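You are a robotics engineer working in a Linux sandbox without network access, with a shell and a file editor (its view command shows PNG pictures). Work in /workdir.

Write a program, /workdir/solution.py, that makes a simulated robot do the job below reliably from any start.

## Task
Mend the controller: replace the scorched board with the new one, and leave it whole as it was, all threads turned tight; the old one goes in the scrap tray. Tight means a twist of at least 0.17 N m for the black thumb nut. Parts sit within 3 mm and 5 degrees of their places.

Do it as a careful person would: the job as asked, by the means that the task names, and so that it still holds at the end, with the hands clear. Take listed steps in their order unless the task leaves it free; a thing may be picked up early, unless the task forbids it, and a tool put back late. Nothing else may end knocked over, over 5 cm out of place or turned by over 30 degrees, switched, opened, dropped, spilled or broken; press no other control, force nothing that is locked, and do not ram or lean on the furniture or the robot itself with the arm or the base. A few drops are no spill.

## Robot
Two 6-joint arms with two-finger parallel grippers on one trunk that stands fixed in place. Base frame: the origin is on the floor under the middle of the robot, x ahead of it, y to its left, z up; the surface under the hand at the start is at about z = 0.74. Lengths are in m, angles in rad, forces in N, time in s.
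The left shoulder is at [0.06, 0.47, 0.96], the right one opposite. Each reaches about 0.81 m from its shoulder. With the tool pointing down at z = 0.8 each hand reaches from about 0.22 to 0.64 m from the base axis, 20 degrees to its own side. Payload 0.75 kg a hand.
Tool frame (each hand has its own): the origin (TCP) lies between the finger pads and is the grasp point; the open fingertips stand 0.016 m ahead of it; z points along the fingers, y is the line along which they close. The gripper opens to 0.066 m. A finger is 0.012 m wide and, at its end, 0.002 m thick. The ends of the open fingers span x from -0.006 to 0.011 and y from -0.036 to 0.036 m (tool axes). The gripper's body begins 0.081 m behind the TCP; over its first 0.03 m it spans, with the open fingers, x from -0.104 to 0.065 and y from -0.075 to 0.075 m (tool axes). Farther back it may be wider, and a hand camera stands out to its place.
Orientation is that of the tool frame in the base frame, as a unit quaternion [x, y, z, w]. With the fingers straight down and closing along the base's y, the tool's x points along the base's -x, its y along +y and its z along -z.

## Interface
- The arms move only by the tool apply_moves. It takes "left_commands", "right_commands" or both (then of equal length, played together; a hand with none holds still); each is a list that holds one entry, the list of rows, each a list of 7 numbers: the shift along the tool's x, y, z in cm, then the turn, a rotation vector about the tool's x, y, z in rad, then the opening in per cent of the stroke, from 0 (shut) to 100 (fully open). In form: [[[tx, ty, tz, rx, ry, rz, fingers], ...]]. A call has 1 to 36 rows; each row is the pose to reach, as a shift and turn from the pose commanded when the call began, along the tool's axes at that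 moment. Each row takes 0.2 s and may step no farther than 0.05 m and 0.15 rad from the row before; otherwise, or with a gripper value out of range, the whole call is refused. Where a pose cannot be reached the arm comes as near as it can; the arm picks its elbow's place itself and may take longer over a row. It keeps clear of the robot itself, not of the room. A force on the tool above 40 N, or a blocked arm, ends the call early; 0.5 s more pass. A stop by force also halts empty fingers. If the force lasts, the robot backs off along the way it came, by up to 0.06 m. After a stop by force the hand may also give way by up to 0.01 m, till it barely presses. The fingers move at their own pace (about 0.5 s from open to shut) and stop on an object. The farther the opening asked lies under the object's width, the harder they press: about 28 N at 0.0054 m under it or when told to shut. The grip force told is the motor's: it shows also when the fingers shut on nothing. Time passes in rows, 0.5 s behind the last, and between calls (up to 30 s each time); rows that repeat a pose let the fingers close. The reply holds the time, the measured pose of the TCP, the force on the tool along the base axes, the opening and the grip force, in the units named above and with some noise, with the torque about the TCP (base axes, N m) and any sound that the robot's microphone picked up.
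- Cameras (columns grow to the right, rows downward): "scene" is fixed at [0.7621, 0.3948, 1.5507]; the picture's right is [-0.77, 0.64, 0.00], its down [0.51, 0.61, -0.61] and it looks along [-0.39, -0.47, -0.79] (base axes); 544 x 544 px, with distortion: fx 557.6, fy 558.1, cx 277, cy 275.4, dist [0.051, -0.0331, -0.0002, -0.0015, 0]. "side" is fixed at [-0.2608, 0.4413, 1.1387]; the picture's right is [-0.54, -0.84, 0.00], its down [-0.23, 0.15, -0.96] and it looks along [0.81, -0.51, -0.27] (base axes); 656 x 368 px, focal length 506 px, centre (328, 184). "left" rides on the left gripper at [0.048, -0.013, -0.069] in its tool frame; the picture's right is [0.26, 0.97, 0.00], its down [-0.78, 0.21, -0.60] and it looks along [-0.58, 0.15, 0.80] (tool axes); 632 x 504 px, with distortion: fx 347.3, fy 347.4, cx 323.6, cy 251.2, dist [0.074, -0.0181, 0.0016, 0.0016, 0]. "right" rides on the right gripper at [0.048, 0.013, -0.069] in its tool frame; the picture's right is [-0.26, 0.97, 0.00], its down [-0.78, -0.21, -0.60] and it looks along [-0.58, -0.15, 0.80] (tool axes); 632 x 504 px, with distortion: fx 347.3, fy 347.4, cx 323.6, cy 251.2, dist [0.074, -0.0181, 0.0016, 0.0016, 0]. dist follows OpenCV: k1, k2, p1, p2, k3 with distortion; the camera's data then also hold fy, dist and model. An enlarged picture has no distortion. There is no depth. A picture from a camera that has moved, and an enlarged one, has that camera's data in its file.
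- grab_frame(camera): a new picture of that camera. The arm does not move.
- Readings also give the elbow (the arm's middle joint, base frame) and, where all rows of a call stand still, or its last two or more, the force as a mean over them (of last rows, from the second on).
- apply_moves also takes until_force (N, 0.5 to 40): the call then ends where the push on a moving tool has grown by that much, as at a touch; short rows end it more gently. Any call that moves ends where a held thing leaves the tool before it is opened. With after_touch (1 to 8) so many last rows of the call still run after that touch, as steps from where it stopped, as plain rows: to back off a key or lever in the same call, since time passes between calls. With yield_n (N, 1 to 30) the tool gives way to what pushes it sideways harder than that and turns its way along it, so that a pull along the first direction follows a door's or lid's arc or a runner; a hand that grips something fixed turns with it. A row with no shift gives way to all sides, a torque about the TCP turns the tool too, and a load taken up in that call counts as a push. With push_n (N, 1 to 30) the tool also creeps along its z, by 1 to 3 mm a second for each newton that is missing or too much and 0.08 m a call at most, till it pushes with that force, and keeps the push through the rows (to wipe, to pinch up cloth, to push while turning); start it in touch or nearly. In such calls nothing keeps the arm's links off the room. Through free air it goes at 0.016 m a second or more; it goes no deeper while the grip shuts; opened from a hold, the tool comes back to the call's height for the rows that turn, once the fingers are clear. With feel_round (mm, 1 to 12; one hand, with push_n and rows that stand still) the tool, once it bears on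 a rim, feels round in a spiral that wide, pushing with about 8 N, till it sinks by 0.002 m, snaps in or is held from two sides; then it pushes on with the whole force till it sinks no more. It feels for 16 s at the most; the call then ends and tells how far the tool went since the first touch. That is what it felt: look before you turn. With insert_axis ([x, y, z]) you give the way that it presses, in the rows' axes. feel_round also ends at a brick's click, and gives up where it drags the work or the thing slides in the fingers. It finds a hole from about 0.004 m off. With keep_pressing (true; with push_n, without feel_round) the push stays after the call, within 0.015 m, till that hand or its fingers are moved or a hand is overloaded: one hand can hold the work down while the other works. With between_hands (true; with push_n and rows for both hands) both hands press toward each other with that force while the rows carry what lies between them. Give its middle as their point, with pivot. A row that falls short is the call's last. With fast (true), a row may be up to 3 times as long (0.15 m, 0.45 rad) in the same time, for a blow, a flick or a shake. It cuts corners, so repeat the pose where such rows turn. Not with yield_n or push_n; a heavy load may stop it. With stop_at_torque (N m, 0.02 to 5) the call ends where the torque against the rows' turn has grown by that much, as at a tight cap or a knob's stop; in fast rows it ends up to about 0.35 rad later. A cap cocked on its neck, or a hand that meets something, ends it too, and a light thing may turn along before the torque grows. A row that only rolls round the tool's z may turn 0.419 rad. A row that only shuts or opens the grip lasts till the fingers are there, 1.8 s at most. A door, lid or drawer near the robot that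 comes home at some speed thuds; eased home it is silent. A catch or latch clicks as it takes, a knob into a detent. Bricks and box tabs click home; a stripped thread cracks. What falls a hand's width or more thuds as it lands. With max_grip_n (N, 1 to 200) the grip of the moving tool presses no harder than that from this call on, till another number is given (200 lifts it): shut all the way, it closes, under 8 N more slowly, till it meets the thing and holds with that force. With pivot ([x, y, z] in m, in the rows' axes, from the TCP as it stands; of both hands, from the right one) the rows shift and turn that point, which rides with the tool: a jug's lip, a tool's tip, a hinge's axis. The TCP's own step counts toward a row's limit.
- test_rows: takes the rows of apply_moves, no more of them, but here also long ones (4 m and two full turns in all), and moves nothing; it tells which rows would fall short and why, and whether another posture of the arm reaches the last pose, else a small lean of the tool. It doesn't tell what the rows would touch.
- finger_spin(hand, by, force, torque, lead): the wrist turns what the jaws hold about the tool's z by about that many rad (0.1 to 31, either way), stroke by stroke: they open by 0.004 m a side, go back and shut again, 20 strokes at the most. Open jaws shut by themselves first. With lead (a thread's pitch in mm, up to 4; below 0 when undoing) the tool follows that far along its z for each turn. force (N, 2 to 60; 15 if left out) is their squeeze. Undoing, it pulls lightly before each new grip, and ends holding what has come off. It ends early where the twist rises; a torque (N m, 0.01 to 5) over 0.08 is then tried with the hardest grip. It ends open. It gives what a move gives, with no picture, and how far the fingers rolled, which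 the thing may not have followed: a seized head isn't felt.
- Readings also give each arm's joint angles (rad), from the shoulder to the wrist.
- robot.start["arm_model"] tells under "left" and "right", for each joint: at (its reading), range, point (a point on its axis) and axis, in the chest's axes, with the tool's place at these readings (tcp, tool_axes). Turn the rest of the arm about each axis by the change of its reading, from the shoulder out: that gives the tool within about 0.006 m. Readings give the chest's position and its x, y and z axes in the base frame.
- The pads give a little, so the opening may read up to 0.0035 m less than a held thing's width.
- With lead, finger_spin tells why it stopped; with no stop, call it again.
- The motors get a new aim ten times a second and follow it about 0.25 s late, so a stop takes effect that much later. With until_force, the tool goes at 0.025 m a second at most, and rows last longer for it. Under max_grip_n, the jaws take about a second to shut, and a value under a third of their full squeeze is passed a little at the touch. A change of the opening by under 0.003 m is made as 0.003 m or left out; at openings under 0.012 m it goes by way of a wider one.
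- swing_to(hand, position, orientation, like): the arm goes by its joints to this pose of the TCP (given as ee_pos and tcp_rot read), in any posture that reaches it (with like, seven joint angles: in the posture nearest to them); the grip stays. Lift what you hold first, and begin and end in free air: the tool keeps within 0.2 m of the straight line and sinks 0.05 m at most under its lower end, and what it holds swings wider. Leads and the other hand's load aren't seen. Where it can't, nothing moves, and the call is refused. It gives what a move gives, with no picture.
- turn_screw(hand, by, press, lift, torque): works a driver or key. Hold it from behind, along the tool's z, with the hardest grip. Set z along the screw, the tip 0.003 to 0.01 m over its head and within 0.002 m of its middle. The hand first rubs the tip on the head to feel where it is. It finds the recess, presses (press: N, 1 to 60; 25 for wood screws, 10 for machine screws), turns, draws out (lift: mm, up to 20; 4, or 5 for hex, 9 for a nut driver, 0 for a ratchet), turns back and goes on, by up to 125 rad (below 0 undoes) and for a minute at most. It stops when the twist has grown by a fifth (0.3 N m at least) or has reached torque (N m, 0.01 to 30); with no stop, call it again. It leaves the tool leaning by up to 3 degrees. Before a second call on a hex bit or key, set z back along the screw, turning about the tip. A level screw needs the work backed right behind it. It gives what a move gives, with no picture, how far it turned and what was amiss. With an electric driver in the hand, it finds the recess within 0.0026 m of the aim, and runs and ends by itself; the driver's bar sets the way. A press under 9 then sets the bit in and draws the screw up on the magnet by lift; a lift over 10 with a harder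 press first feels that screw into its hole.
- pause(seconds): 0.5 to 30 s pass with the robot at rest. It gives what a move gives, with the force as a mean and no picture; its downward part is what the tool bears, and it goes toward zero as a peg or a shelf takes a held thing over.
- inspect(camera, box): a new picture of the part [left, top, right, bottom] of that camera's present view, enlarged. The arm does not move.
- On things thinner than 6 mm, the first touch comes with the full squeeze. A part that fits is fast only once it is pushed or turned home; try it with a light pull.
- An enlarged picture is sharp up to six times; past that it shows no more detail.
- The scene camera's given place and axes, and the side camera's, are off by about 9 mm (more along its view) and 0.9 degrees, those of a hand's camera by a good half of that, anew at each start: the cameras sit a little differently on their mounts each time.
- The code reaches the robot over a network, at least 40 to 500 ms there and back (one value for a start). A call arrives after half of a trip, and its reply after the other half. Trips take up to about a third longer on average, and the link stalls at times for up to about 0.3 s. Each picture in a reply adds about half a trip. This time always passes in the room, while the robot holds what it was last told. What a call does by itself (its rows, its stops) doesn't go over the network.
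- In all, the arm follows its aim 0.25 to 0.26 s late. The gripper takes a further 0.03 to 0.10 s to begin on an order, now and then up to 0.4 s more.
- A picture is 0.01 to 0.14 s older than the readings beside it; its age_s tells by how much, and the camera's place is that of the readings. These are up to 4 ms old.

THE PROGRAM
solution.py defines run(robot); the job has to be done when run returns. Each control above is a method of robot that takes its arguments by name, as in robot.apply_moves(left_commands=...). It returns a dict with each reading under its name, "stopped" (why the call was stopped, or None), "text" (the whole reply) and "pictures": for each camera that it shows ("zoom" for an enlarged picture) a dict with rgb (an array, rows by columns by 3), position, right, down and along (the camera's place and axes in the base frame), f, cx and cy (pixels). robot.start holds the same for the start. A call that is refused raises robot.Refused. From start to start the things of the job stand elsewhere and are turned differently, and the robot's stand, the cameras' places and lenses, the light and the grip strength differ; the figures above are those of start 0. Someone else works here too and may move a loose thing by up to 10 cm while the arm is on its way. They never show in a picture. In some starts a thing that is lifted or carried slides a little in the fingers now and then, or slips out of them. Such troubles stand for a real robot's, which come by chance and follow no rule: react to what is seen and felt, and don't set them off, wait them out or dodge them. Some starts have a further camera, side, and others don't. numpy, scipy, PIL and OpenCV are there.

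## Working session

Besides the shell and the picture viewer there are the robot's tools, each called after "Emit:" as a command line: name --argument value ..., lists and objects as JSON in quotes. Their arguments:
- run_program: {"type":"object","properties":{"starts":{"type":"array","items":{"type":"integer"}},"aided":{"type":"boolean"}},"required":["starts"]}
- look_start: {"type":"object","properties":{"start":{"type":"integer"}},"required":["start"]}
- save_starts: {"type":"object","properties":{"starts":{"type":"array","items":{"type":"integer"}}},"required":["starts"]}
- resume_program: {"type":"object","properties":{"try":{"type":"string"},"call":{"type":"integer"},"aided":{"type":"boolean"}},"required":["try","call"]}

Start 0 reads:
t: 0.0
left_ee_pos: [0.3419, 0.0918, 0.9778]
left_tcp_rot: [0.0, 1.0, 0.005, -0.004]
left_contact_force: [-0.1, -0.4, -0.3]
left_moment: [0.0, -0.01, -0.01]
left_width: 0.0659
left_grasp_force: 0.0
left_joint angles: [0.93, 0.419, 0.0, 1.26, 0.002, 1.477, 0.929]
left_elbow: [0.1649, 0.329, 1.21]
right_ee_pos: [0.3783, -0.2587, 1.0567]
right_tcp_rot: [-0.001, 1.0, -0.003, -0.004]
right_contact_force: [-0.4, 0.2, 0.2]
right_moment: [-0.01, -0.02, -0.03]
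right_width: 0.0659
right_grasp_force: 0.0
right_joint angles: [0.585, 0.082, 0.0, 1.48, 0.002, 1.59, 0.583]
right_elbow: [0.1299, -0.4241, 1.254]
chest position: [-0.0001, -0.0001, 0.9599]
chest axes: [[1.0, 0.0, 0.0], [0.0, 1.0, 0.0], [0.0, 0.0, 1.0]]
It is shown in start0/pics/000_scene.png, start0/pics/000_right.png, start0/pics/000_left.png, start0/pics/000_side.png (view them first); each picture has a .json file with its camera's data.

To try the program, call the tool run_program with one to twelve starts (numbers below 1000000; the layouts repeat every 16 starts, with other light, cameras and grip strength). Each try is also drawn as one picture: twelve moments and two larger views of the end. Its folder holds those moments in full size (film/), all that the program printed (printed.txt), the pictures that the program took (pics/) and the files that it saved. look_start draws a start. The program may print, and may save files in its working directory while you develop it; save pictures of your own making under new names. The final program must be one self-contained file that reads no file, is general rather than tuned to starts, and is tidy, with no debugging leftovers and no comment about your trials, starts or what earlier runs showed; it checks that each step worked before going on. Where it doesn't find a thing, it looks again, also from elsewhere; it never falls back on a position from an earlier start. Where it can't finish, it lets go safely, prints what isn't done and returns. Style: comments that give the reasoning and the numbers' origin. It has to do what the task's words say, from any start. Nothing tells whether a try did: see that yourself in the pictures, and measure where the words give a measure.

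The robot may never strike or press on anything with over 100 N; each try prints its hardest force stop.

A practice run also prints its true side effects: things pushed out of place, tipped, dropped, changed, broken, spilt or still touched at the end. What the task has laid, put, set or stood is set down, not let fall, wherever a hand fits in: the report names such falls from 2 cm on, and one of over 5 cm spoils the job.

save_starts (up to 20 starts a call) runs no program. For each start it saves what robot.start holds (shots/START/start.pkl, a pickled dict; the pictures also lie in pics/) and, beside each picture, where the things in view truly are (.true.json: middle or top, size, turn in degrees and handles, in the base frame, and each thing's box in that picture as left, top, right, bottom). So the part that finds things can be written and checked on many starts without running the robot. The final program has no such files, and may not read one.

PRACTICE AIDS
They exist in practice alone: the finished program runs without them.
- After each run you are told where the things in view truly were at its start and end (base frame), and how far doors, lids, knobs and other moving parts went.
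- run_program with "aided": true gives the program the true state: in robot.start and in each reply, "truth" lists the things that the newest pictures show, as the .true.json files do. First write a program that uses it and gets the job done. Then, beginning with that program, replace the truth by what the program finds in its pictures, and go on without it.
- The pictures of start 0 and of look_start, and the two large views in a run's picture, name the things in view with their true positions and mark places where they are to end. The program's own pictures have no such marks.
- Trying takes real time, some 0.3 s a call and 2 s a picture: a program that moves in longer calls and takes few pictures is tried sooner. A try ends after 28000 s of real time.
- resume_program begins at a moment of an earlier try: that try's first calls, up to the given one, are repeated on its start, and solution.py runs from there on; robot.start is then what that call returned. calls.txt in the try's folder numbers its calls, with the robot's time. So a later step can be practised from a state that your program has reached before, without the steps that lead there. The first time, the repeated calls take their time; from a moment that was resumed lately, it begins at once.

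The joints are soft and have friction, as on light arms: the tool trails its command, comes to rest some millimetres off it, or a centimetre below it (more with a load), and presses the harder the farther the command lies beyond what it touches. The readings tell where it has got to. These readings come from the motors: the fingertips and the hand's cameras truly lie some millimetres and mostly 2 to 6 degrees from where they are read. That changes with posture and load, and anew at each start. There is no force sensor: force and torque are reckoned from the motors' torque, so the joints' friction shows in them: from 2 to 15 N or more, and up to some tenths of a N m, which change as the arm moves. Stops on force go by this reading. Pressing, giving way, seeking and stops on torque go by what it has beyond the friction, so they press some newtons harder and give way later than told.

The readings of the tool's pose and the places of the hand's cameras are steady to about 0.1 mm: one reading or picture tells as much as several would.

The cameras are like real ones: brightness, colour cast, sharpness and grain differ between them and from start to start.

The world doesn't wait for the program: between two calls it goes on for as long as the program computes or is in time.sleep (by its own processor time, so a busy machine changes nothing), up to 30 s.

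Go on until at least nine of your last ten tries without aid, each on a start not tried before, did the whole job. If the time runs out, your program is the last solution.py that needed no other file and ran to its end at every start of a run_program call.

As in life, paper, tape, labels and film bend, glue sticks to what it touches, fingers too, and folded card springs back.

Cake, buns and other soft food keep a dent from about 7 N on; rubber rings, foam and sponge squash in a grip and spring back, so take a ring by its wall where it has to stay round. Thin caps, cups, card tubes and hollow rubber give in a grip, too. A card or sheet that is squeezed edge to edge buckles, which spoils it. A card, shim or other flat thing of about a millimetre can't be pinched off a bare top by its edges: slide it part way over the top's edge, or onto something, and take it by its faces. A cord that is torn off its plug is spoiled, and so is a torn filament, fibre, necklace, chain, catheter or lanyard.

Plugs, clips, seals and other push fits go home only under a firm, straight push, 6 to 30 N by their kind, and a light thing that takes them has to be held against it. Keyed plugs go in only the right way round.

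```bash
cd /workdir; ls -laR . | head -50; nproc; free -g; python3 -c "import cv2, numpy, scipy; print(cv2.__version__, numpy.__version__, scipy.__version__)"
```

```text
.:
total 16
drwxr-xr-x  4 agent agent 4096 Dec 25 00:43 .
drwxr-xr-x 22 root  root  4096 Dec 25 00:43 ..
drwxr-xr-x  2 agent agent 4096 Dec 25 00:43 pics
drwxr-xr-x  3 agent agent 4096 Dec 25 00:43 start0

./pics:
total 8
drwxr-xr-x 2 agent agent 4096 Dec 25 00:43 .
drwxr-xr-x 4 agent agent 4096 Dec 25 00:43 ..

./start0:
total 12
drwxr-xr-x 3 agent agent 4096 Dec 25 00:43 .
drwxr-xr-x 4 agent agent 4096 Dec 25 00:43 ..
drwxr-xr-x 2 agent agent 4096 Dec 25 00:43 pics

./start0/pics:
total 1736
drwxr-xr-x 2 agent agent   4096 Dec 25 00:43 .
drwxr-xr-x 3 agent agent   4096 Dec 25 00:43 ..
-rw-r--r-- 1 agent agent    274 Jan  1  1970 000_left.json
-rw-r--r-- 1 agent agent 445360 Jan  1  1970 000_left.png
-rw-r--r-- 1 agent agent    276 Jan  1  1970 000_right.json
-rw-r--r-- 1 agent agent 448874 Jan  1  1970 000_right.png
-rw-r--r-- 1 agent agent    276 Jan  1  1970 000_scene.json
-rw-r--r-- 1 agent agent 461265 Jan  1  1970 000_scene.png
-rw-r--r-- 1 agent agent    199 Jan  1  1970 000_side.json
-rw-r--r-- 1 agent agent 392007 Jan  1  1970 000_side.png
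2
               total        used        free      shared  buff/cache   available
Mem:               3           0           3           0           0           3
Swap:              0           0           0
4.12.0 2.3.5 1.16.1
```

View /workdir/start0/pics/000_scene.png

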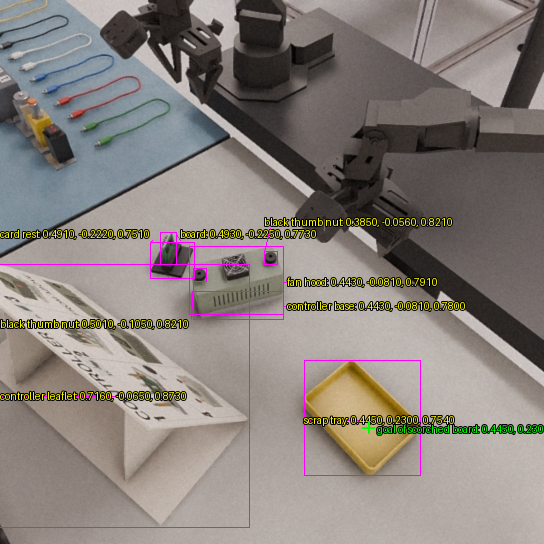

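View /workdir/start0/pics/000_right.png

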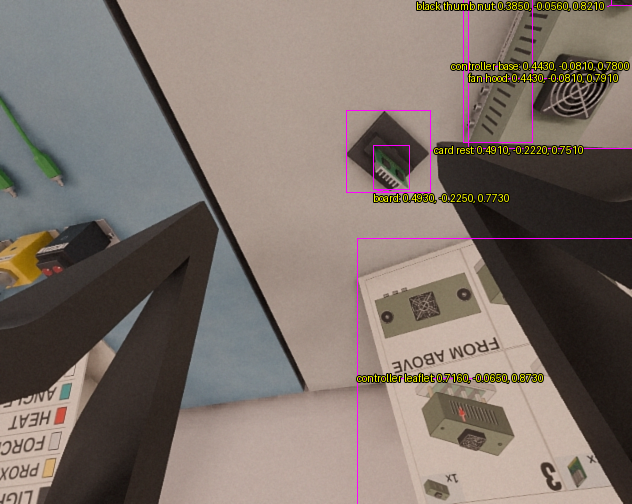

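View /workdir/start0/pics/000_left.png

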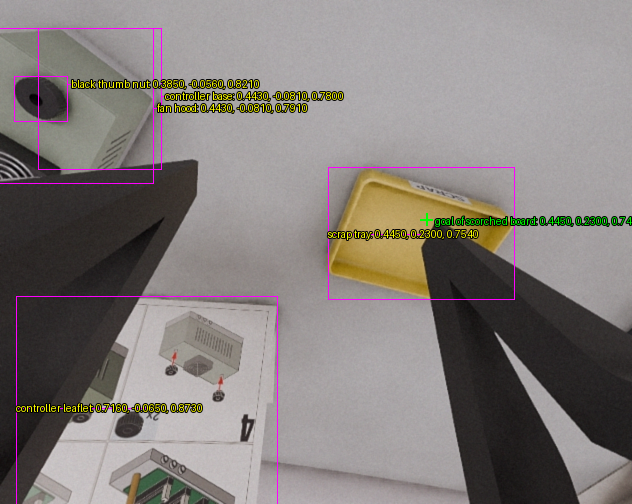

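View /workdir/start0/pics/000_side.png

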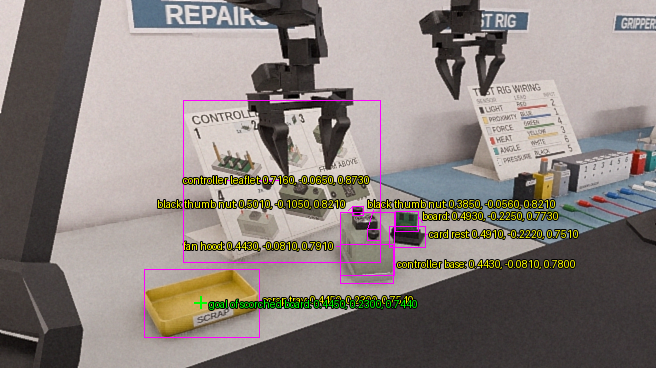

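Emit:
save_starts --starts '[0,1,2,3,4,5,6,7,8,9,10,11,12,13,14,15]'

```text
shots/0: start.pkl, pics/000_scene.true.json, pics/000_right.true.json, pics/000_left.true.json, pics/000_side.true.json
shots/1: start.pkl, pics/000_scene.true.json, pics/000_right.true.json, pics/000_left.true.json, pics/000_side.true.json
shots/2: start.pkl, pics/000_scene.true.json, pics/000_right.true.json, pics/000_left.true.json, pics/000_side.true.json
shots/3: start.pkl, pics/000_scene.true.json, pics/000_right.true.json, pics/000_left.true.json, pics/000_side.true.json
shots/4: start.pkl, pics/000_scene.true.json, pics/000_right.true.json, pics/000_left.true.json, pics/000_side.true.json
shots/5: start.pkl, pics/000_scene.true.json, pics/000_right.true.json, pics/000_left.true.json, pics/000_side.true.json
shots/6: start.pkl, pics/000_scene.true.json, pics/000_right.true.json, pics/000_left.true.json, pics/000_side.true.json
shots/7: start.pkl, pics/000_scene.true.json, pics/000_right.true.json, pics/000_left.true.json, pics/000_side.true.json
shots/8: start.pkl, pics/000_scene.true.json, pics/000_right.true.json, pics/000_left.true.json, pics/000_side.true.json
shots/9: start.pkl, pics/000_scene.true.json, pics/000_right.true.json, pics/000_left.true.json, pics/000_side.true.json
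shots/10: start.pkl, pics/000_scene.true.json, pics/000_right.true.json, pics/000_left.true.json, pics/000_side.true.json
shots/11: start.pkl, pics/000_scene.true.json, pics/000_right.true.json, pics/000_left.true.json, pics/000_side.true.json
shots/12: start.pkl, pics/000_scene.true.json, pics/000_right.true.json, pics/000_left.true.json, pics/000_side.true.json
shots/13: start.pkl, pics/000_scene.true.json, pics/000_right.true.json, pics/000_left.true.json, pics/000_side.true.json
shots/14: start.pkl, pics/000_scene.true.json, pics/000_right.true.json, pics/000_left.true.json, pics/000_side.true.json
shots/15: start.pkl, pics/000_scene.true.json, pics/000_right.true.json, pics/000_left.true.json, pics/000_side.true.json
```

```bash
cd /workdir; cat start0/pics/*.json; ls -R shots | head -40
```

```text
{"position": [0.2947, 0.0784, 1.0473], "right": [-0.254, 0.9671, 0.0115], "down": [0.7815, 0.1983, 0.5916], "along": [0.5699, 0.1593, -0.8061], "f": 347.3, "cx": 323.6, "cy": 251.2, "fy": 347.4, "dist": [0.074, -0.0181, 0.0016, 0.0016, 0], "model": "radial", "age_s": 0.026}{"position": [0.3317, -0.2459, 1.1264], "right": [0.2562, 0.9666, -0.0072], "down": [0.7807, -0.2026, 0.5912], "along": [0.57, -0.1571, -0.8065], "f": 347.3, "cx": 323.6, "cy": 251.2, "fy": 347.4, "dist": [0.074, -0.0181, 0.0016, 0.0016, 0], "model": "radial", "age_s": 0.055}{"position": [0.7621, 0.3948, 1.5507], "right": [-0.7679, 0.6406, 0.0], "down": [0.5086, 0.6097, -0.608], "along": [-0.3895, -0.4669, -0.7939], "f": 557.6, "cx": 277.0, "cy": 275.4, "fy": 558.1, "dist": [0.051, -0.0331, -0.0002, -0.0015, 0], "model": "radial", "age_s": 0.043}{"position": [-0.2608, 0.4413, 1.1387], "right": [-0.5353, -0.8446, 0.0], "down": [-0.2319, 0.147, -0.9616], "along": [0.8122, -0.5148, -0.2745], "f": 505.5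, "cx": 328.0, "cy": 184.0, "age_s": 0.029}shots:
0
1
10
11
12
13
14
15
2
3
4
5
6
7
8
9

shots/0:
pics
start.pkl

shots/0/pics:
000_left.json
000_left.png
000_left.true.json
000_right.json
000_right.png
000_right.true.json
000_scene.json
000_scene.png
000_scene.true.json
000_side.json
000_side.png
000_side.true.json

shots/1:
pics
start.pkl
```

```bash
cd /workdir; cat shots/0/pics/000_scene.true.json; echo; python3 -c "
import pickle
d=pickle.load(open('shots/0/start.pkl','rb'))
for k,v in d.items():
    if k=='pictures':
        for c,p in v.items(): print(c,{a:(b if a!='rgb' else b.shape) for a,b in p.items()})
    else: print(k,v)
"
```

```text
{"time_s": 0.0, "things": [{"name": "controller base", "centre": [0.443, -0.081, 0.78], "size": [0.152, 0.066, 0.081], "yaw": -23.0, "tilt": 0, "foot_top_z": [0.74, 0.821], "box": [193, 291, 283, 319]}, {"name": "fan hood", "centre": [0.443, -0.081, 0.791], "size": [0.152, 0.066, 0.075], "yaw": -23.0, "tilt": 0, "foot_top_z": [0.754, 0.829], "box": [189, 246, 283, 314]}, {"name": "board", "centre": [0.493, -0.225, 0.773], "size": [0.012, 0.046, 0.05], "yaw": -54.0, "tilt": 2, "foot_top_z": [0.748, 0.798], "box": [160, 232, 176, 264]}, {"name": "black thumb nut", "centre": [0.385, -0.056, 0.821], "size": [0.022, 0.022, 0.014], "yaw": -23.0, "tilt": 0, "foot_top_z": [0.814, 0.828], "box": [264, 251, 277, 264]}, {"name": "black thumb nut", "centre": [0.501, -0.105, 0.821], "size": [0.022, 0.022, 0.014], "yaw": -23.0, "tilt": 0, "foot_top_z": [0.814, 0.828], "box": [193, 268, 206, 281]}, {"name": "scrap", "top": [0.445, 0.23, 0.744], "size": [0.144, 0.104], "yaw": -90.0}, {"name": "scrap tray", "centre": [0.445, 0.23, 0.754], "size": [0.15, 0.11, 0.028], "yaw": -90.0, "tilt": 0, "foot_top_z": [0.74, 0.768], "box": [304, 360, 420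, 475]}, {"name": "card rest", "centre": [0.491, -0.222, 0.751], "size": [0.06, 0.07, 0.022], "yaw": -54.0, "tilt": 0, "foot_top_z": [0.74, 0.762], "box": [150, 242, 194, 278]}, {"name": "controller leaflet", "centre": [0.716, -0.065, 0.873], "size": [0.42, 0.193, 0.265], "yaw": -78.0, "tilt": 0, "foot_top_z": [0.74, 1.005], "box": [-3, 264, 249, 527]}]}
stopped None
text t: 0.0
left_ee_pos: [0.3419, 0.0918, 0.9778]
left_tcp_rot: [0.0, 1.0, 0.005, -0.004]
left_contact_force: [-0.1, -0.4, -0.3]
left_moment: [0.0, -0.01, -0.01]
left_width: 0.0659
left_grasp_force: 0.0
left_joint angles: [0.93, 0.419, 0.0, 1.26, 0.002, 1.477, 0.929]
left_elbow: [0.1649, 0.329, 1.21]
right_ee_pos: [0.3783, -0.2587, 1.0567]
right_tcp_rot: [-0.001, 1.0, -0.003, -0.004]
right_contact_force: [-0.4, 0.2, 0.2]
right_moment: [-0.01, -0.02, -0.03]
right_width: 0.0659
right_grasp_force: 0.0
right_joint angles: [0.585, 0.082, 0.0, 1.48, 0.002, 1.59, 0.583]
right_elbow: [0.1299, -0.4241, 1.254]
chest position: [-0.0001, -0.0001, 0.9599]
chest axes: [[1.0, 0.0, 0.0], [0.0, 1.0, 0.0], [0.0, 0.0, 1.0]]
t 0.0
left_ee_pos [0.3419, 0.0918, 0.9778]
left_tcp_rot [0.0, 1.0, 0.005, -0.004]
left_contact_force [-0.1, -0.4, -0.3]
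left_moment [0.0, -0.01, -0.01]
left_width 0.0659
left_grasp_force 0.0
left_joint angles [0.93, 0.419, 0.0, 1.26, 0.002, 1.477, 0.929]
left_elbow [0.1649, 0.329, 1.21]
right_ee_pos [0.3783, -0.2587, 1.0567]
right_tcp_rot [-0.001, 1.0, -0.003, -0.004]
right_contact_force [-0.4, 0.2, 0.2]
right_moment [-0.01, -0.02, -0.03]
right_width 0.0659
right_grasp_force 0.0
right_joint angles [0.585, 0.082, 0.0, 1.48, 0.002, 1.59, 0.583]
right_elbow [0.1299, -0.4241, 1.254]
chest position [-0.0001, -0.0001, 0.9599]
chest axes [[1.0, 0.0, 0.0], [0.0, 1.0, 0.0], [0.0, 0.0, 1.0]]
scene {'position': array([0.7621, 0.3948, 1.5507]), 'right': array([-0.7679,  0.6406,  0.    ]), 'down': array([ 0.5086,  0.6097, -0.608 ]), 'along': array([-0.3895, -0.4669, -0.7939]), 'f': 557.6, 'cx': 277.0, 'cy': 275.4, 'fy': 558.1, 'dist': array([ 0.051 , -0.0331, -0.0002, -0.0015,  0.    ]), 'model': 'radial', 'age_s': 0.043, 'rgb': (544, 544, 3)}
right {'position': array([ 0.3317, -0.2459,  1.1264]), 'right': array([ 0.2562,  0.9666, -0.0072]), 'down': array([ 0.7807, -0.2026,  0.5912]), 'along': array([ 0.57  , -0.1571, -0.8065]), 'f': 347.3, 'cx': 323.6, 'cy': 251.2, 'fy': 347.4, 'dist': array([ 0.074 , -0.0181,  0.0016,  0.0016,  0.    ]), 'model': 'radial', 'age_s': 0.055, 'rgb': (504, 632, 3)}
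left {'position': array([0.2947, 0.0784, 1.0473]), 'right': array([-0.254 ,  0.9671,  0.0115]), 'down': array([0.7815, 0.1983, 0.5916]), 'along': array([ 0.5699,  0.1593, -0.8061]), 'f': 347.3, 'cx': 323.6, 'cy': 251.2, 'fy': 347.4, 'dist': array([ 0.074 , -0.0181,  0.0016,  0.0016,  0.    ]), 'model': 'radial', 'age_s': 0.026, 'rgb': (504, 632, 3)}
side {'position': array([-0.2608,  0.4413,  1.1387]), 'right': array([-0.5353, -0.8446,  0.    ]), 'down': array([-0.2319,  0.147 , -0.9616]), 'along': array([ 0.8122, -0.5148, -0.2745]), 'f': 505.5, 'cx': 328.0, 'cy': 184.0, 'age_s': 0.029, 'rgb': (368, 656, 3)}
arm_model {'left': {'at': [0.92974, 0.41818, 0.0, 1.26065, 0.00227, 1.47672, 0.92852], 'range': [[-3.05433, 3.05433], [-1.81514, 1.22173], [0.0, 0.0], [0.03491, 3.10669], [-3.05433, 3.05433], [-1.8326, 2.19911], [-3.05433, 3.05433]], 'point': [[0.06, 0.47, -0.048], [0.06, 0.47, 0.0], [0.06, 0.47, 0.0], [0.1654, 0.3287, 0.25], [0.2843, 0.1694, 0.2284], [0.3438, 0.0897, 0.2176], [0.3427, 0.0907, 0.1128]], 'axis': [[0.0, 0.0, -1.0], [0.8015, 0.598, 0.0], [0.0, 0.0, 0.0], [0.8015, 0.598, 0.0], [-0.5945, 0.7968, 0.108], [0.8013, 0.5982, -0.0023], [0.0103, -0.01, 0.9999]], 'slides': [False, False, False, False, False, False, False], 'tcp': [0.3418, 0.0917, 0.0178], 'tool_axes': [[-1.0, 0.0002, 0.0095], [0.0003, 1.0, 0.01], [-0.0095, 0.01, -0.9999]]}, 'right': {'at': [0.58521, 0.08255, 0.0, 1.48074, 0.00122, 1.5893, 0.58329], 'range': [[-3.05433, 3.05433], [-1.81514, 1.22173], [0.0, 0.0], [0.03491, 3.10669], [-3.05433, 3.05433], [-1.8326, 2.19911], [-3.05433, 3.05433]], 'point': [[0.06, -0.47, -0.0481], [0.06, -0.47, 0.0], [0.06, -0.47, 0.0], [0.1301, -0.4236, 0.2941], [0.2968, -0.3131, 0.2956], [0.3801, -0.2578, 0.2963], [0.3791, -0.2584, 0.1916]], 'axis': [[0.0, 0.0, 1.0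], [-0.5524, 0.8336, 0.0], [0.0, 0.0, 0.0], [-0.5524, 0.8336, 0.0], [0.8336, 0.5524, 0.0076], [-0.5524, 0.8336, 0.0013], [-0.0097, -0.005, -0.9999]], 'slides': [False, False, False, False, False, False, False], 'tcp': [0.3783, -0.2588, 0.0966], 'tool_axes': [[-1.0, -0.0011, 0.009], [-0.0012, 1.0, -0.0049], [-0.0089, -0.005, -0.9999]]}}
```

```bash
cd /workdir; python3 -c "
import cv2,numpy as np
ims=[cv2.imread(f'shots/{i}/pics/000_scene.png') for i in range(16)]
print([i.shape for i in ims])
for k in range(4):
    a=ims[4*k:4*k+4]
    H=max(i.shape[0] for i in a);W=max(i.shape[1] for i in a)
    a=[cv2.copyMakeBorder(i,0,H-i.shape[0],0,W-i.shape[1],0) for i in a]
    cv2.imwrite(f'/tmp/sc{k}.png',np.vstack([np.hstack(a[:2]),np.hstack(a[2:])]))
"
```

```text
[(544, 544, 3), (544, 544, 3), (544, 544, 3), (544, 544, 3), (544, 544, 3), (544, 544, 3), (544, 544, 3), (544, 544, 3), (544, 544, 3), (544, 544, 3), (544, 544, 3), (544, 544, 3), (544, 544, 3), (544, 544, 3), (544, 544, 3), (544, 544, 3)]
```

View /tmp/sc0.png

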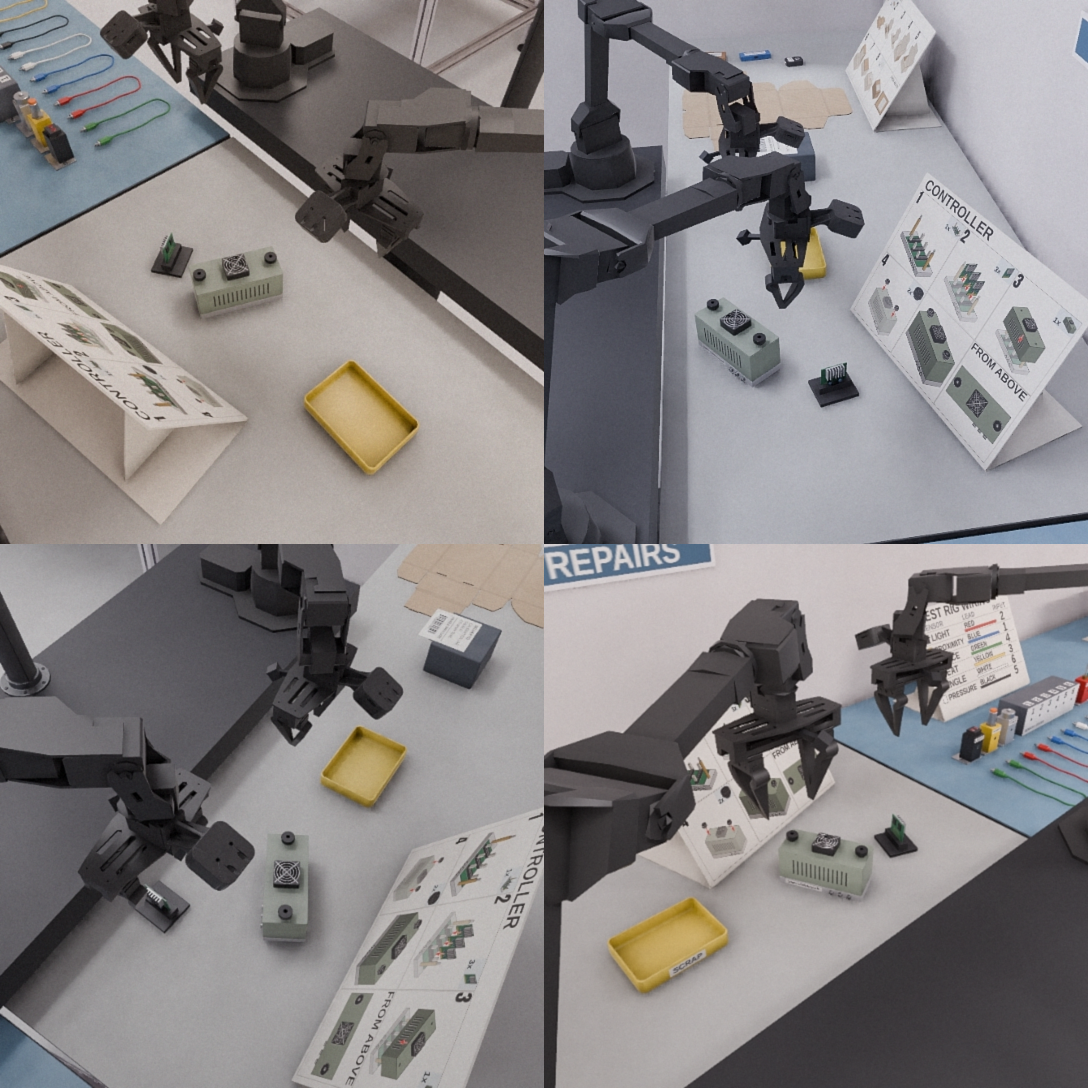

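View /tmp/sc1.png

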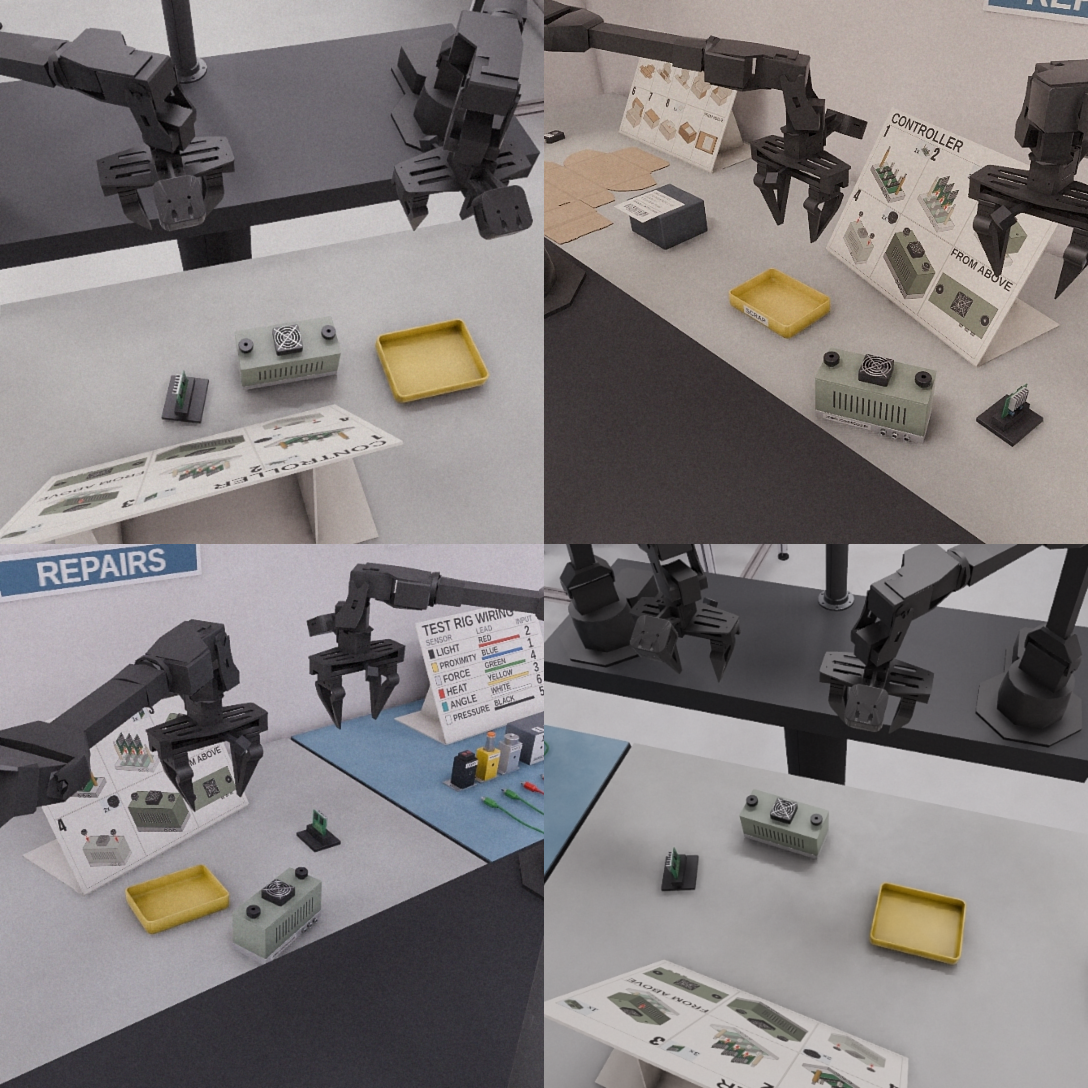

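```bash
cd /workdir; python3 -c "
import json,pickle,glob
import numpy as np
for i in range(16):
    seen={}
    for f in sorted(glob.glob(f'shots/{i}/pics/*.true.json')):
        for t in json.load(open(f))['things']:
            seen[(t['name'],tuple(t.get('centre',t.get('top'))))]=t
    d=pickle.load(open(f'shots/{i}/start.pkl','rb'))
    print('---',i,list(d['pictures']),d['left_ee_pos'],d['right_ee_pos'],d['chest position'], d['pictures']['scene']['position'])
    for k in sorted(seen):
        t=seen[k]
        if k[0] in('scrap',): continue
        print('  ',k[0],k[1],t['size'],t['yaw'],t.get('tilt'))
"
```

```text
--- 0 ['scene', 'right', 'left', 'side'] [0.3419, 0.0918, 0.9778] [0.3783, -0.2587, 1.0567] [-0.0001, -0.0001, 0.9599] [0.7621 0.3948 1.5507]
   black thumb nut (0.385, -0.056, 0.821) [0.022, 0.022, 0.014] -23.0 0
   black thumb nut (0.501, -0.105, 0.821) [0.022, 0.022, 0.014] -23.0 0
   board (0.493, -0.225, 0.773) [0.012, 0.046, 0.05] -54.0 2
   card rest (0.491, -0.222, 0.751) [0.06, 0.07, 0.022] -54.0 0
   controller base (0.443, -0.081, 0.78) [0.152, 0.066, 0.081] -23.0 0
   controller leaflet (0.716, -0.065, 0.873) [0.42, 0.193, 0.265] -78.0 0
   fan hood (0.443, -0.081, 0.791) [0.152, 0.066, 0.075] -23.0 0
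   scrap tray (0.445, 0.23, 0.754) [0.15, 0.11, 0.028] -90.0 0
--- 1 ['scene', 'right', 'left', 'side'] [0.334, 0.1173, 0.9791] [0.3879, -0.1552, 0.9785] [0.0, -0.0002, 0.9599] [ 0.3122 -0.9919  1.6576]
   black thumb nut (0.272, 0.009, 0.821) [0.022, 0.022, 0.014] -54.0 0
   black thumb nut (0.345, -0.093, 0.821) [0.022, 0.022, 0.014] -54.0 0
   board (0.463, -0.153, 0.773) [0.012, 0.046, 0.05] -77.0 2
   card rest (0.462, -0.149, 0.751) [0.06, 0.07, 0.022] -77.0 0
   controller base (0.309, -0.042, 0.78) [0.152, 0.066, 0.081] -54.0 0
   controller leaflet (0.685, -0.123, 0.873) [0.42, 0.193, 0.265] -72.0 0
   fan hood (0.309, -0.042, 0.791) [0.152, 0.066, 0.075] -54.0 0
   scrap tray (0.445, 0.23, 0.754) [0.15, 0.11, 0.028] -90.0 0
--- 2 ['scene', 'right', 'left', 'side'] [0.3467, 0.0713, 0.9775] [0.3438, -0.237, 1.0244] [0.0, -0.0, 0.96] [ 0.5984 -0.4071  1.5681]
   black thumb nut (0.381, -0.019, 0.821) [0.022, 0.022, 0.014] -60.0 0
   black thumb nut (0.444, -0.128, 0.821) [0.022, 0.022, 0.014] -60.0 0
   board (0.254, -0.2, 0.773) [0.012, 0.046, 0.05] -95.0 2
   card rest (0.254, -0.197, 0.751) [0.06, 0.07, 0.022] -95.0 0
   controller base (0.412, -0.073, 0.78) [0.152, 0.066, 0.081] -60.0 0
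   controller leaflet (0.653, -0.087, 0.873) [0.42, 0.193, 0.265] -88.0 0
   fan hood (0.412, -0.073, 0.791) [0.152, 0.066, 0.075] -60.0 0
   scrap tray (0.395, 0.23, 0.754) [0.15, 0.11, 0.028] -90.0 0
--- 3 ['scene', 'right', 'left', 'side'] [0.284, 0.0592, 1.0455] [0.372, -0.256, 1.0156] [-0.0, 0.0002, 0.9599] [-0.1699  0.409   1.4074]
   black thumb nut (0.349, -0.137, 0.821) [0.022, 0.022, 0.014] -152.0 0
   black thumb nut (0.46, -0.078, 0.821) [0.022, 0.022, 0.014] -152.0 0
   board (0.393, -0.283, 0.773) [0.012, 0.046, 0.05] -110.0 2
   card rest (0.394, -0.28, 0.751) [0.06, 0.07, 0.022] -110.0 0
   controller base (0.405, -0.108, 0.78) [0.152, 0.066, 0.081] -152.0 0
   controller leaflet (0.67, -0.116, 0.873) [0.42, 0.193, 0.265] -74.0 0
   fan hood (0.405, -0.108, 0.791) [0.152, 0.066, 0.075] -152.0 0
   scrap tray (0.445, 0.18, 0.754) [0.15, 0.11, 0.028] -90.0 0
--- 4 ['scene', 'right', 'left', 'side'] [0.4212, 0.2559, 1.0262] [0.3466, -0.0725, 1.0303] [0.0001, -0.0001, 0.9599] [ 0.8483 -0.061   1.6059]
   black thumb nut (0.441, -0.006, 0.821) [0.022, 0.022, 0.014] -93.0 0
   black thumb nut (0.446, 0.12, 0.821) [0.022, 0.022, 0.014] -93.0 0
   board (0.467, -0.112, 0.773) [0.012, 0.046, 0.05] -110.0 2
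   card rest (0.468, -0.109, 0.751) [0.06, 0.07, 0.022] -110.0 0
   controller base (0.444, 0.057, 0.78) [0.152, 0.066, 0.081] -93.0 0
   controller leaflet (0.631, -0.095, 0.873) [0.42, 0.193, 0.265] -88.0 0
   fan hood (0.444, 0.057, 0.791) [0.152, 0.066, 0.075] -93.0 0
   scrap tray (0.495, 0.28, 0.754) [0.15, 0.11, 0.028] -90.0 0
--- 5 ['scene', 'right', 'left', 'side'] [0.3337, 0.1171, 0.978] [0.3676, -0.2001, 1.0156] [-0.0001, -0.0001, 0.9601] [-0.1841 -0.3997  1.3641]
   black thumb nut (0.285, 0.011, 0.821) [0.022, 0.022, 0.014] -66.0 0
   black thumb nut (0.336, -0.105, 0.821) [0.022, 0.022, 0.014] -66.0 0
   board (0.425, -0.197, 0.773) [0.012, 0.046, 0.05] -97.0 2
   card rest (0.425, -0.194, 0.751) [0.06, 0.07, 0.022] -97.0 0
   controller base (0.311, -0.047, 0.78) [0.152, 0.066, 0.081] -66.0 0
   controller leaflet (0.635, 0.075, 0.873) [0.42, 0.193, 0.265] -105.0 0
   fan hood (0.311, -0.047, 0.791) [0.152, 0.066, 0.075] -66.0 0
   scrap tray (0.395, 0.23, 0.754) [0.15, 0.11, 0.028] -90.0 0
--- 6 ['scene', 'right', 'left', 'side'] [0.2809, 0.0724, 1.0568] [0.3536, -0.2238, 1.0722] [-0.0, 0.0002, 0.9601] [-0.4545  0.4547  1.5131]
   black thumb nut (0.295, 0.005, 0.821) [0.022, 0.022, 0.014] -70.0 0
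   black thumb nut (0.337, -0.114, 0.821) [0.022, 0.022, 0.014] -70.0 0
   board (0.504, -0.277, 0.773) [0.012, 0.046, 0.05] -94.0 2
   card rest (0.504, -0.273, 0.751) [0.06, 0.07, 0.022] -94.0 0
   controller base (0.316, -0.054, 0.78) [0.152, 0.066, 0.081] -70.0 0
   fan hood (0.316, -0.054, 0.791) [0.152, 0.066, 0.075] -70.0 0
   scrap tray (0.472, 0.049, 0.754) [0.15, 0.11, 0.028] 87.0 0
--- 7 ['scene', 'right', 'left', 'side'] [0.3728, 0.1904, 1.0278] [0.3411, -0.0958, 1.0457] [0.0001, 0.0, 0.9599] [0.9136 0.2626 1.5764]
   black thumb nut (0.417, -0.007, 0.821) [0.022, 0.022, 0.014] -95.0 0
   black thumb nut (0.428, 0.119, 0.821) [0.022, 0.022, 0.014] -95.0 0
   board (0.554, -0.113, 0.773) [0.012, 0.046, 0.05] -73.0 2
   card rest (0.553, -0.109, 0.751) [0.06, 0.07, 0.022] -73.0 0
   controller base (0.423, 0.056, 0.78) [0.152, 0.066, 0.081] -95.0 0
   fan hood (0.423, 0.056, 0.791) [0.152, 0.066, 0.075] -95.0 0
   scrap tray (0.545, 0.33, 0.754) [0.15, 0.11, 0.028] -90.0 0
--- 8 ['scene', 'right', 'left', 'side'] [0.3491, 0.0599, 1.0118] [0.296, -0.1942, 1.0978] [-0.0001, 0.0, 0.9602] [-0.1917  0.5238  1.8383]
   black thumb nut (0.29, -0.131, 0.821) [0.022, 0.022, 0.014] -102.0 0
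   black thumb nut (0.317, -0.007, 0.821) [0.022, 0.022, 0.014] -102.0 0
   board (0.427, -0.151, 0.773) [0.012, 0.046, 0.05] -113.0 2
   card rest (0.429, -0.147, 0.751) [0.06, 0.07, 0.022] -113.0 0
   controller base (0.304, -0.069, 0.78) [0.152, 0.066, 0.081] -102.0 0
   controller leaflet (0.743, -0.027, 0.873) [0.42, 0.193, 0.265] -85.0 0
   fan hood (0.304, -0.069, 0.791) [0.152, 0.066, 0.075] -102.0 0
   scrap tray (0.492, 0.115, 0.754) [0.15, 0.11, 0.028] 155.0 0
--- 9 ['scene', 'right', 'left', 'side'] [0.2838, 0.0618, 1.0563] [0.429, -0.3937, 1.0005] [-0.0001, -0.0, 0.96] [0.2645 0.5692 1.3535]
   black thumb nut (0.446, -0.09, 0.821) [0.022, 0.022, 0.014] -61.0 0
   black thumb nut (0.507, -0.201, 0.821) [0.022, 0.022, 0.014] -61.0 0
   board (0.347, -0.276, 0.773) [0.012, 0.046, 0.05] -65.0 2
   card rest (0.345, -0.273, 0.751) [0.06, 0.07, 0.022] -65.0 0
   controller base (0.476, -0.145, 0.78) [0.152, 0.066, 0.081] -61.0 0
   controller leaflet (0.71, -0.12, 0.873) [0.42, 0.193, 0.265] -97.0 0
   fan hood (0.476, -0.145, 0.791) [0.152, 0.066, 0.075] -61.0 0
   scrap tray (0.445, 0.13, 0.754) [0.15, 0.11, 0.028] -90.0 0
--- 10 ['scene', 'right', 'left', 'side'] [0.3332, 0.253, 1.0402] [0.2739, -0.0951, 1.0694] [0.0001, 0.0, 0.96] [ 0.8321 -0.1825  1.5195]
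   black thumb nut (0.439, 0.143, 0.821) [0.022, 0.022, 0.014] -54.0 0
   black thumb nut (0.513, 0.041, 0.821) [0.022, 0.022, 0.014] -54.0 0
   board (0.406, -0.124, 0.773) [0.012, 0.046, 0.05] -52.0 2
   card rest (0.403, -0.121, 0.751) [0.06, 0.07, 0.022] -52.0 0
   controller base (0.476, 0.092, 0.78) [0.152, 0.066, 0.081] -54.0 0
   fan hood (0.476, 0.092, 0.791) [0.152, 0.066, 0.075] -54.0 0
   scrap tray (0.495, 0.28, 0.754) [0.15, 0.11, 0.028] -90.0 0
--- 11 ['scene', 'right', 'left', 'side'] [0.3526, 0.0306, 1.017] [0.4204, -0.351, 1.0062] [-0.0001, -0.0, 0.9602] [ 0.7261 -0.4355  1.5741]
   black thumb nut (0.445, -0.189, 0.821) [0.022, 0.022, 0.014] -104.0 0
   black thumb nut (0.476, -0.067, 0.821) [0.022, 0.022, 0.014] -104.0 0
   board (0.555, -0.301, 0.773) [0.012, 0.046, 0.05] -78.0 2
   card rest (0.554, -0.297, 0.751) [0.06, 0.07, 0.022] -78.0 0
   controller base (0.46, -0.128, 0.78) [0.152, 0.066, 0.081] -104.0 0
   controller leaflet (0.715, -0.034, 0.873) [0.42, 0.193, 0.265] -89.0 0
   fan hood (0.46, -0.128, 0.791) [0.152, 0.066, 0.075] -104.0 0
   scrap tray (0.495, 0.13, 0.754) [0.15, 0.11, 0.028] -90.0 0
--- 12 ['scene', 'right', 'left', 'side'] [0.3528, 0.0329, 1.0039] [0.3569, -0.2937, 1.0353] [-0.0002, 0.0001, 0.9599] [ 0.7819 -0.6353  1.8429]
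   black thumb nut (0.433, -0.108, 0.821) [0.022, 0.022, 0.014] -74.0 0
   black thumb nut (0.467, -0.229, 0.821) [0.022, 0.022, 0.014] -74.0 0
   board (0.314, -0.336, 0.773) [0.012, 0.046, 0.05] -106.0 2
   card rest (0.315, -0.332, 0.751) [0.06, 0.07, 0.022] -106.0 0
   controller base (0.45, -0.169, 0.78) [0.152, 0.066, 0.081] -74.0 0
   controller leaflet (0.645, -0.186, 0.873) [0.42, 0.193, 0.265] -99.0 0
   fan hood (0.45, -0.169, 0.791) [0.152, 0.066, 0.075] -74.0 0
   scrap tray (0.445, 0.13, 0.754) [0.15, 0.11, 0.028] -90.0 0
--- 13 ['scene', 'right', 'left', 'side'] [0.3958, 0.4705, 1.0366] [0.3489, -0.4063, 1.103] [0.0002, -0.0001, 0.96] [-0.1196 -0.4552  1.5311]
   black thumb nut (0.323, -0.145, 0.821) [0.022, 0.022, 0.014] -88.0 0
   black thumb nut (0.327, -0.271, 0.821) [0.022, 0.022, 0.014] -88.0 0
   board (0.422, -0.299, 0.773) [0.012, 0.046, 0.05] -120.0 2
   card rest (0.424, -0.296, 0.751) [0.06, 0.07, 0.022] -120.0 0
   controller base (0.325, -0.208, 0.78) [0.152, 0.066, 0.081] -88.0 0
   fan hood (0.325, -0.208, 0.791) [0.152, 0.066, 0.075] -88.0 0
   label (0.443, 0.5, 0.815) [0.1, 0.1, 0.0] -90.0 0
   label feeder (0.476, 0.5, 0.777) [0.12, 0.118, 0.075] -90.0 0Traceback (most recent call last):
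  File "<string>", line 14, in <module>
    print('  ',k[0],k[1],t['size'],t['yaw'],t.get('tilt'))
                         ~^^^^^^^^
KeyError: 'size'
```

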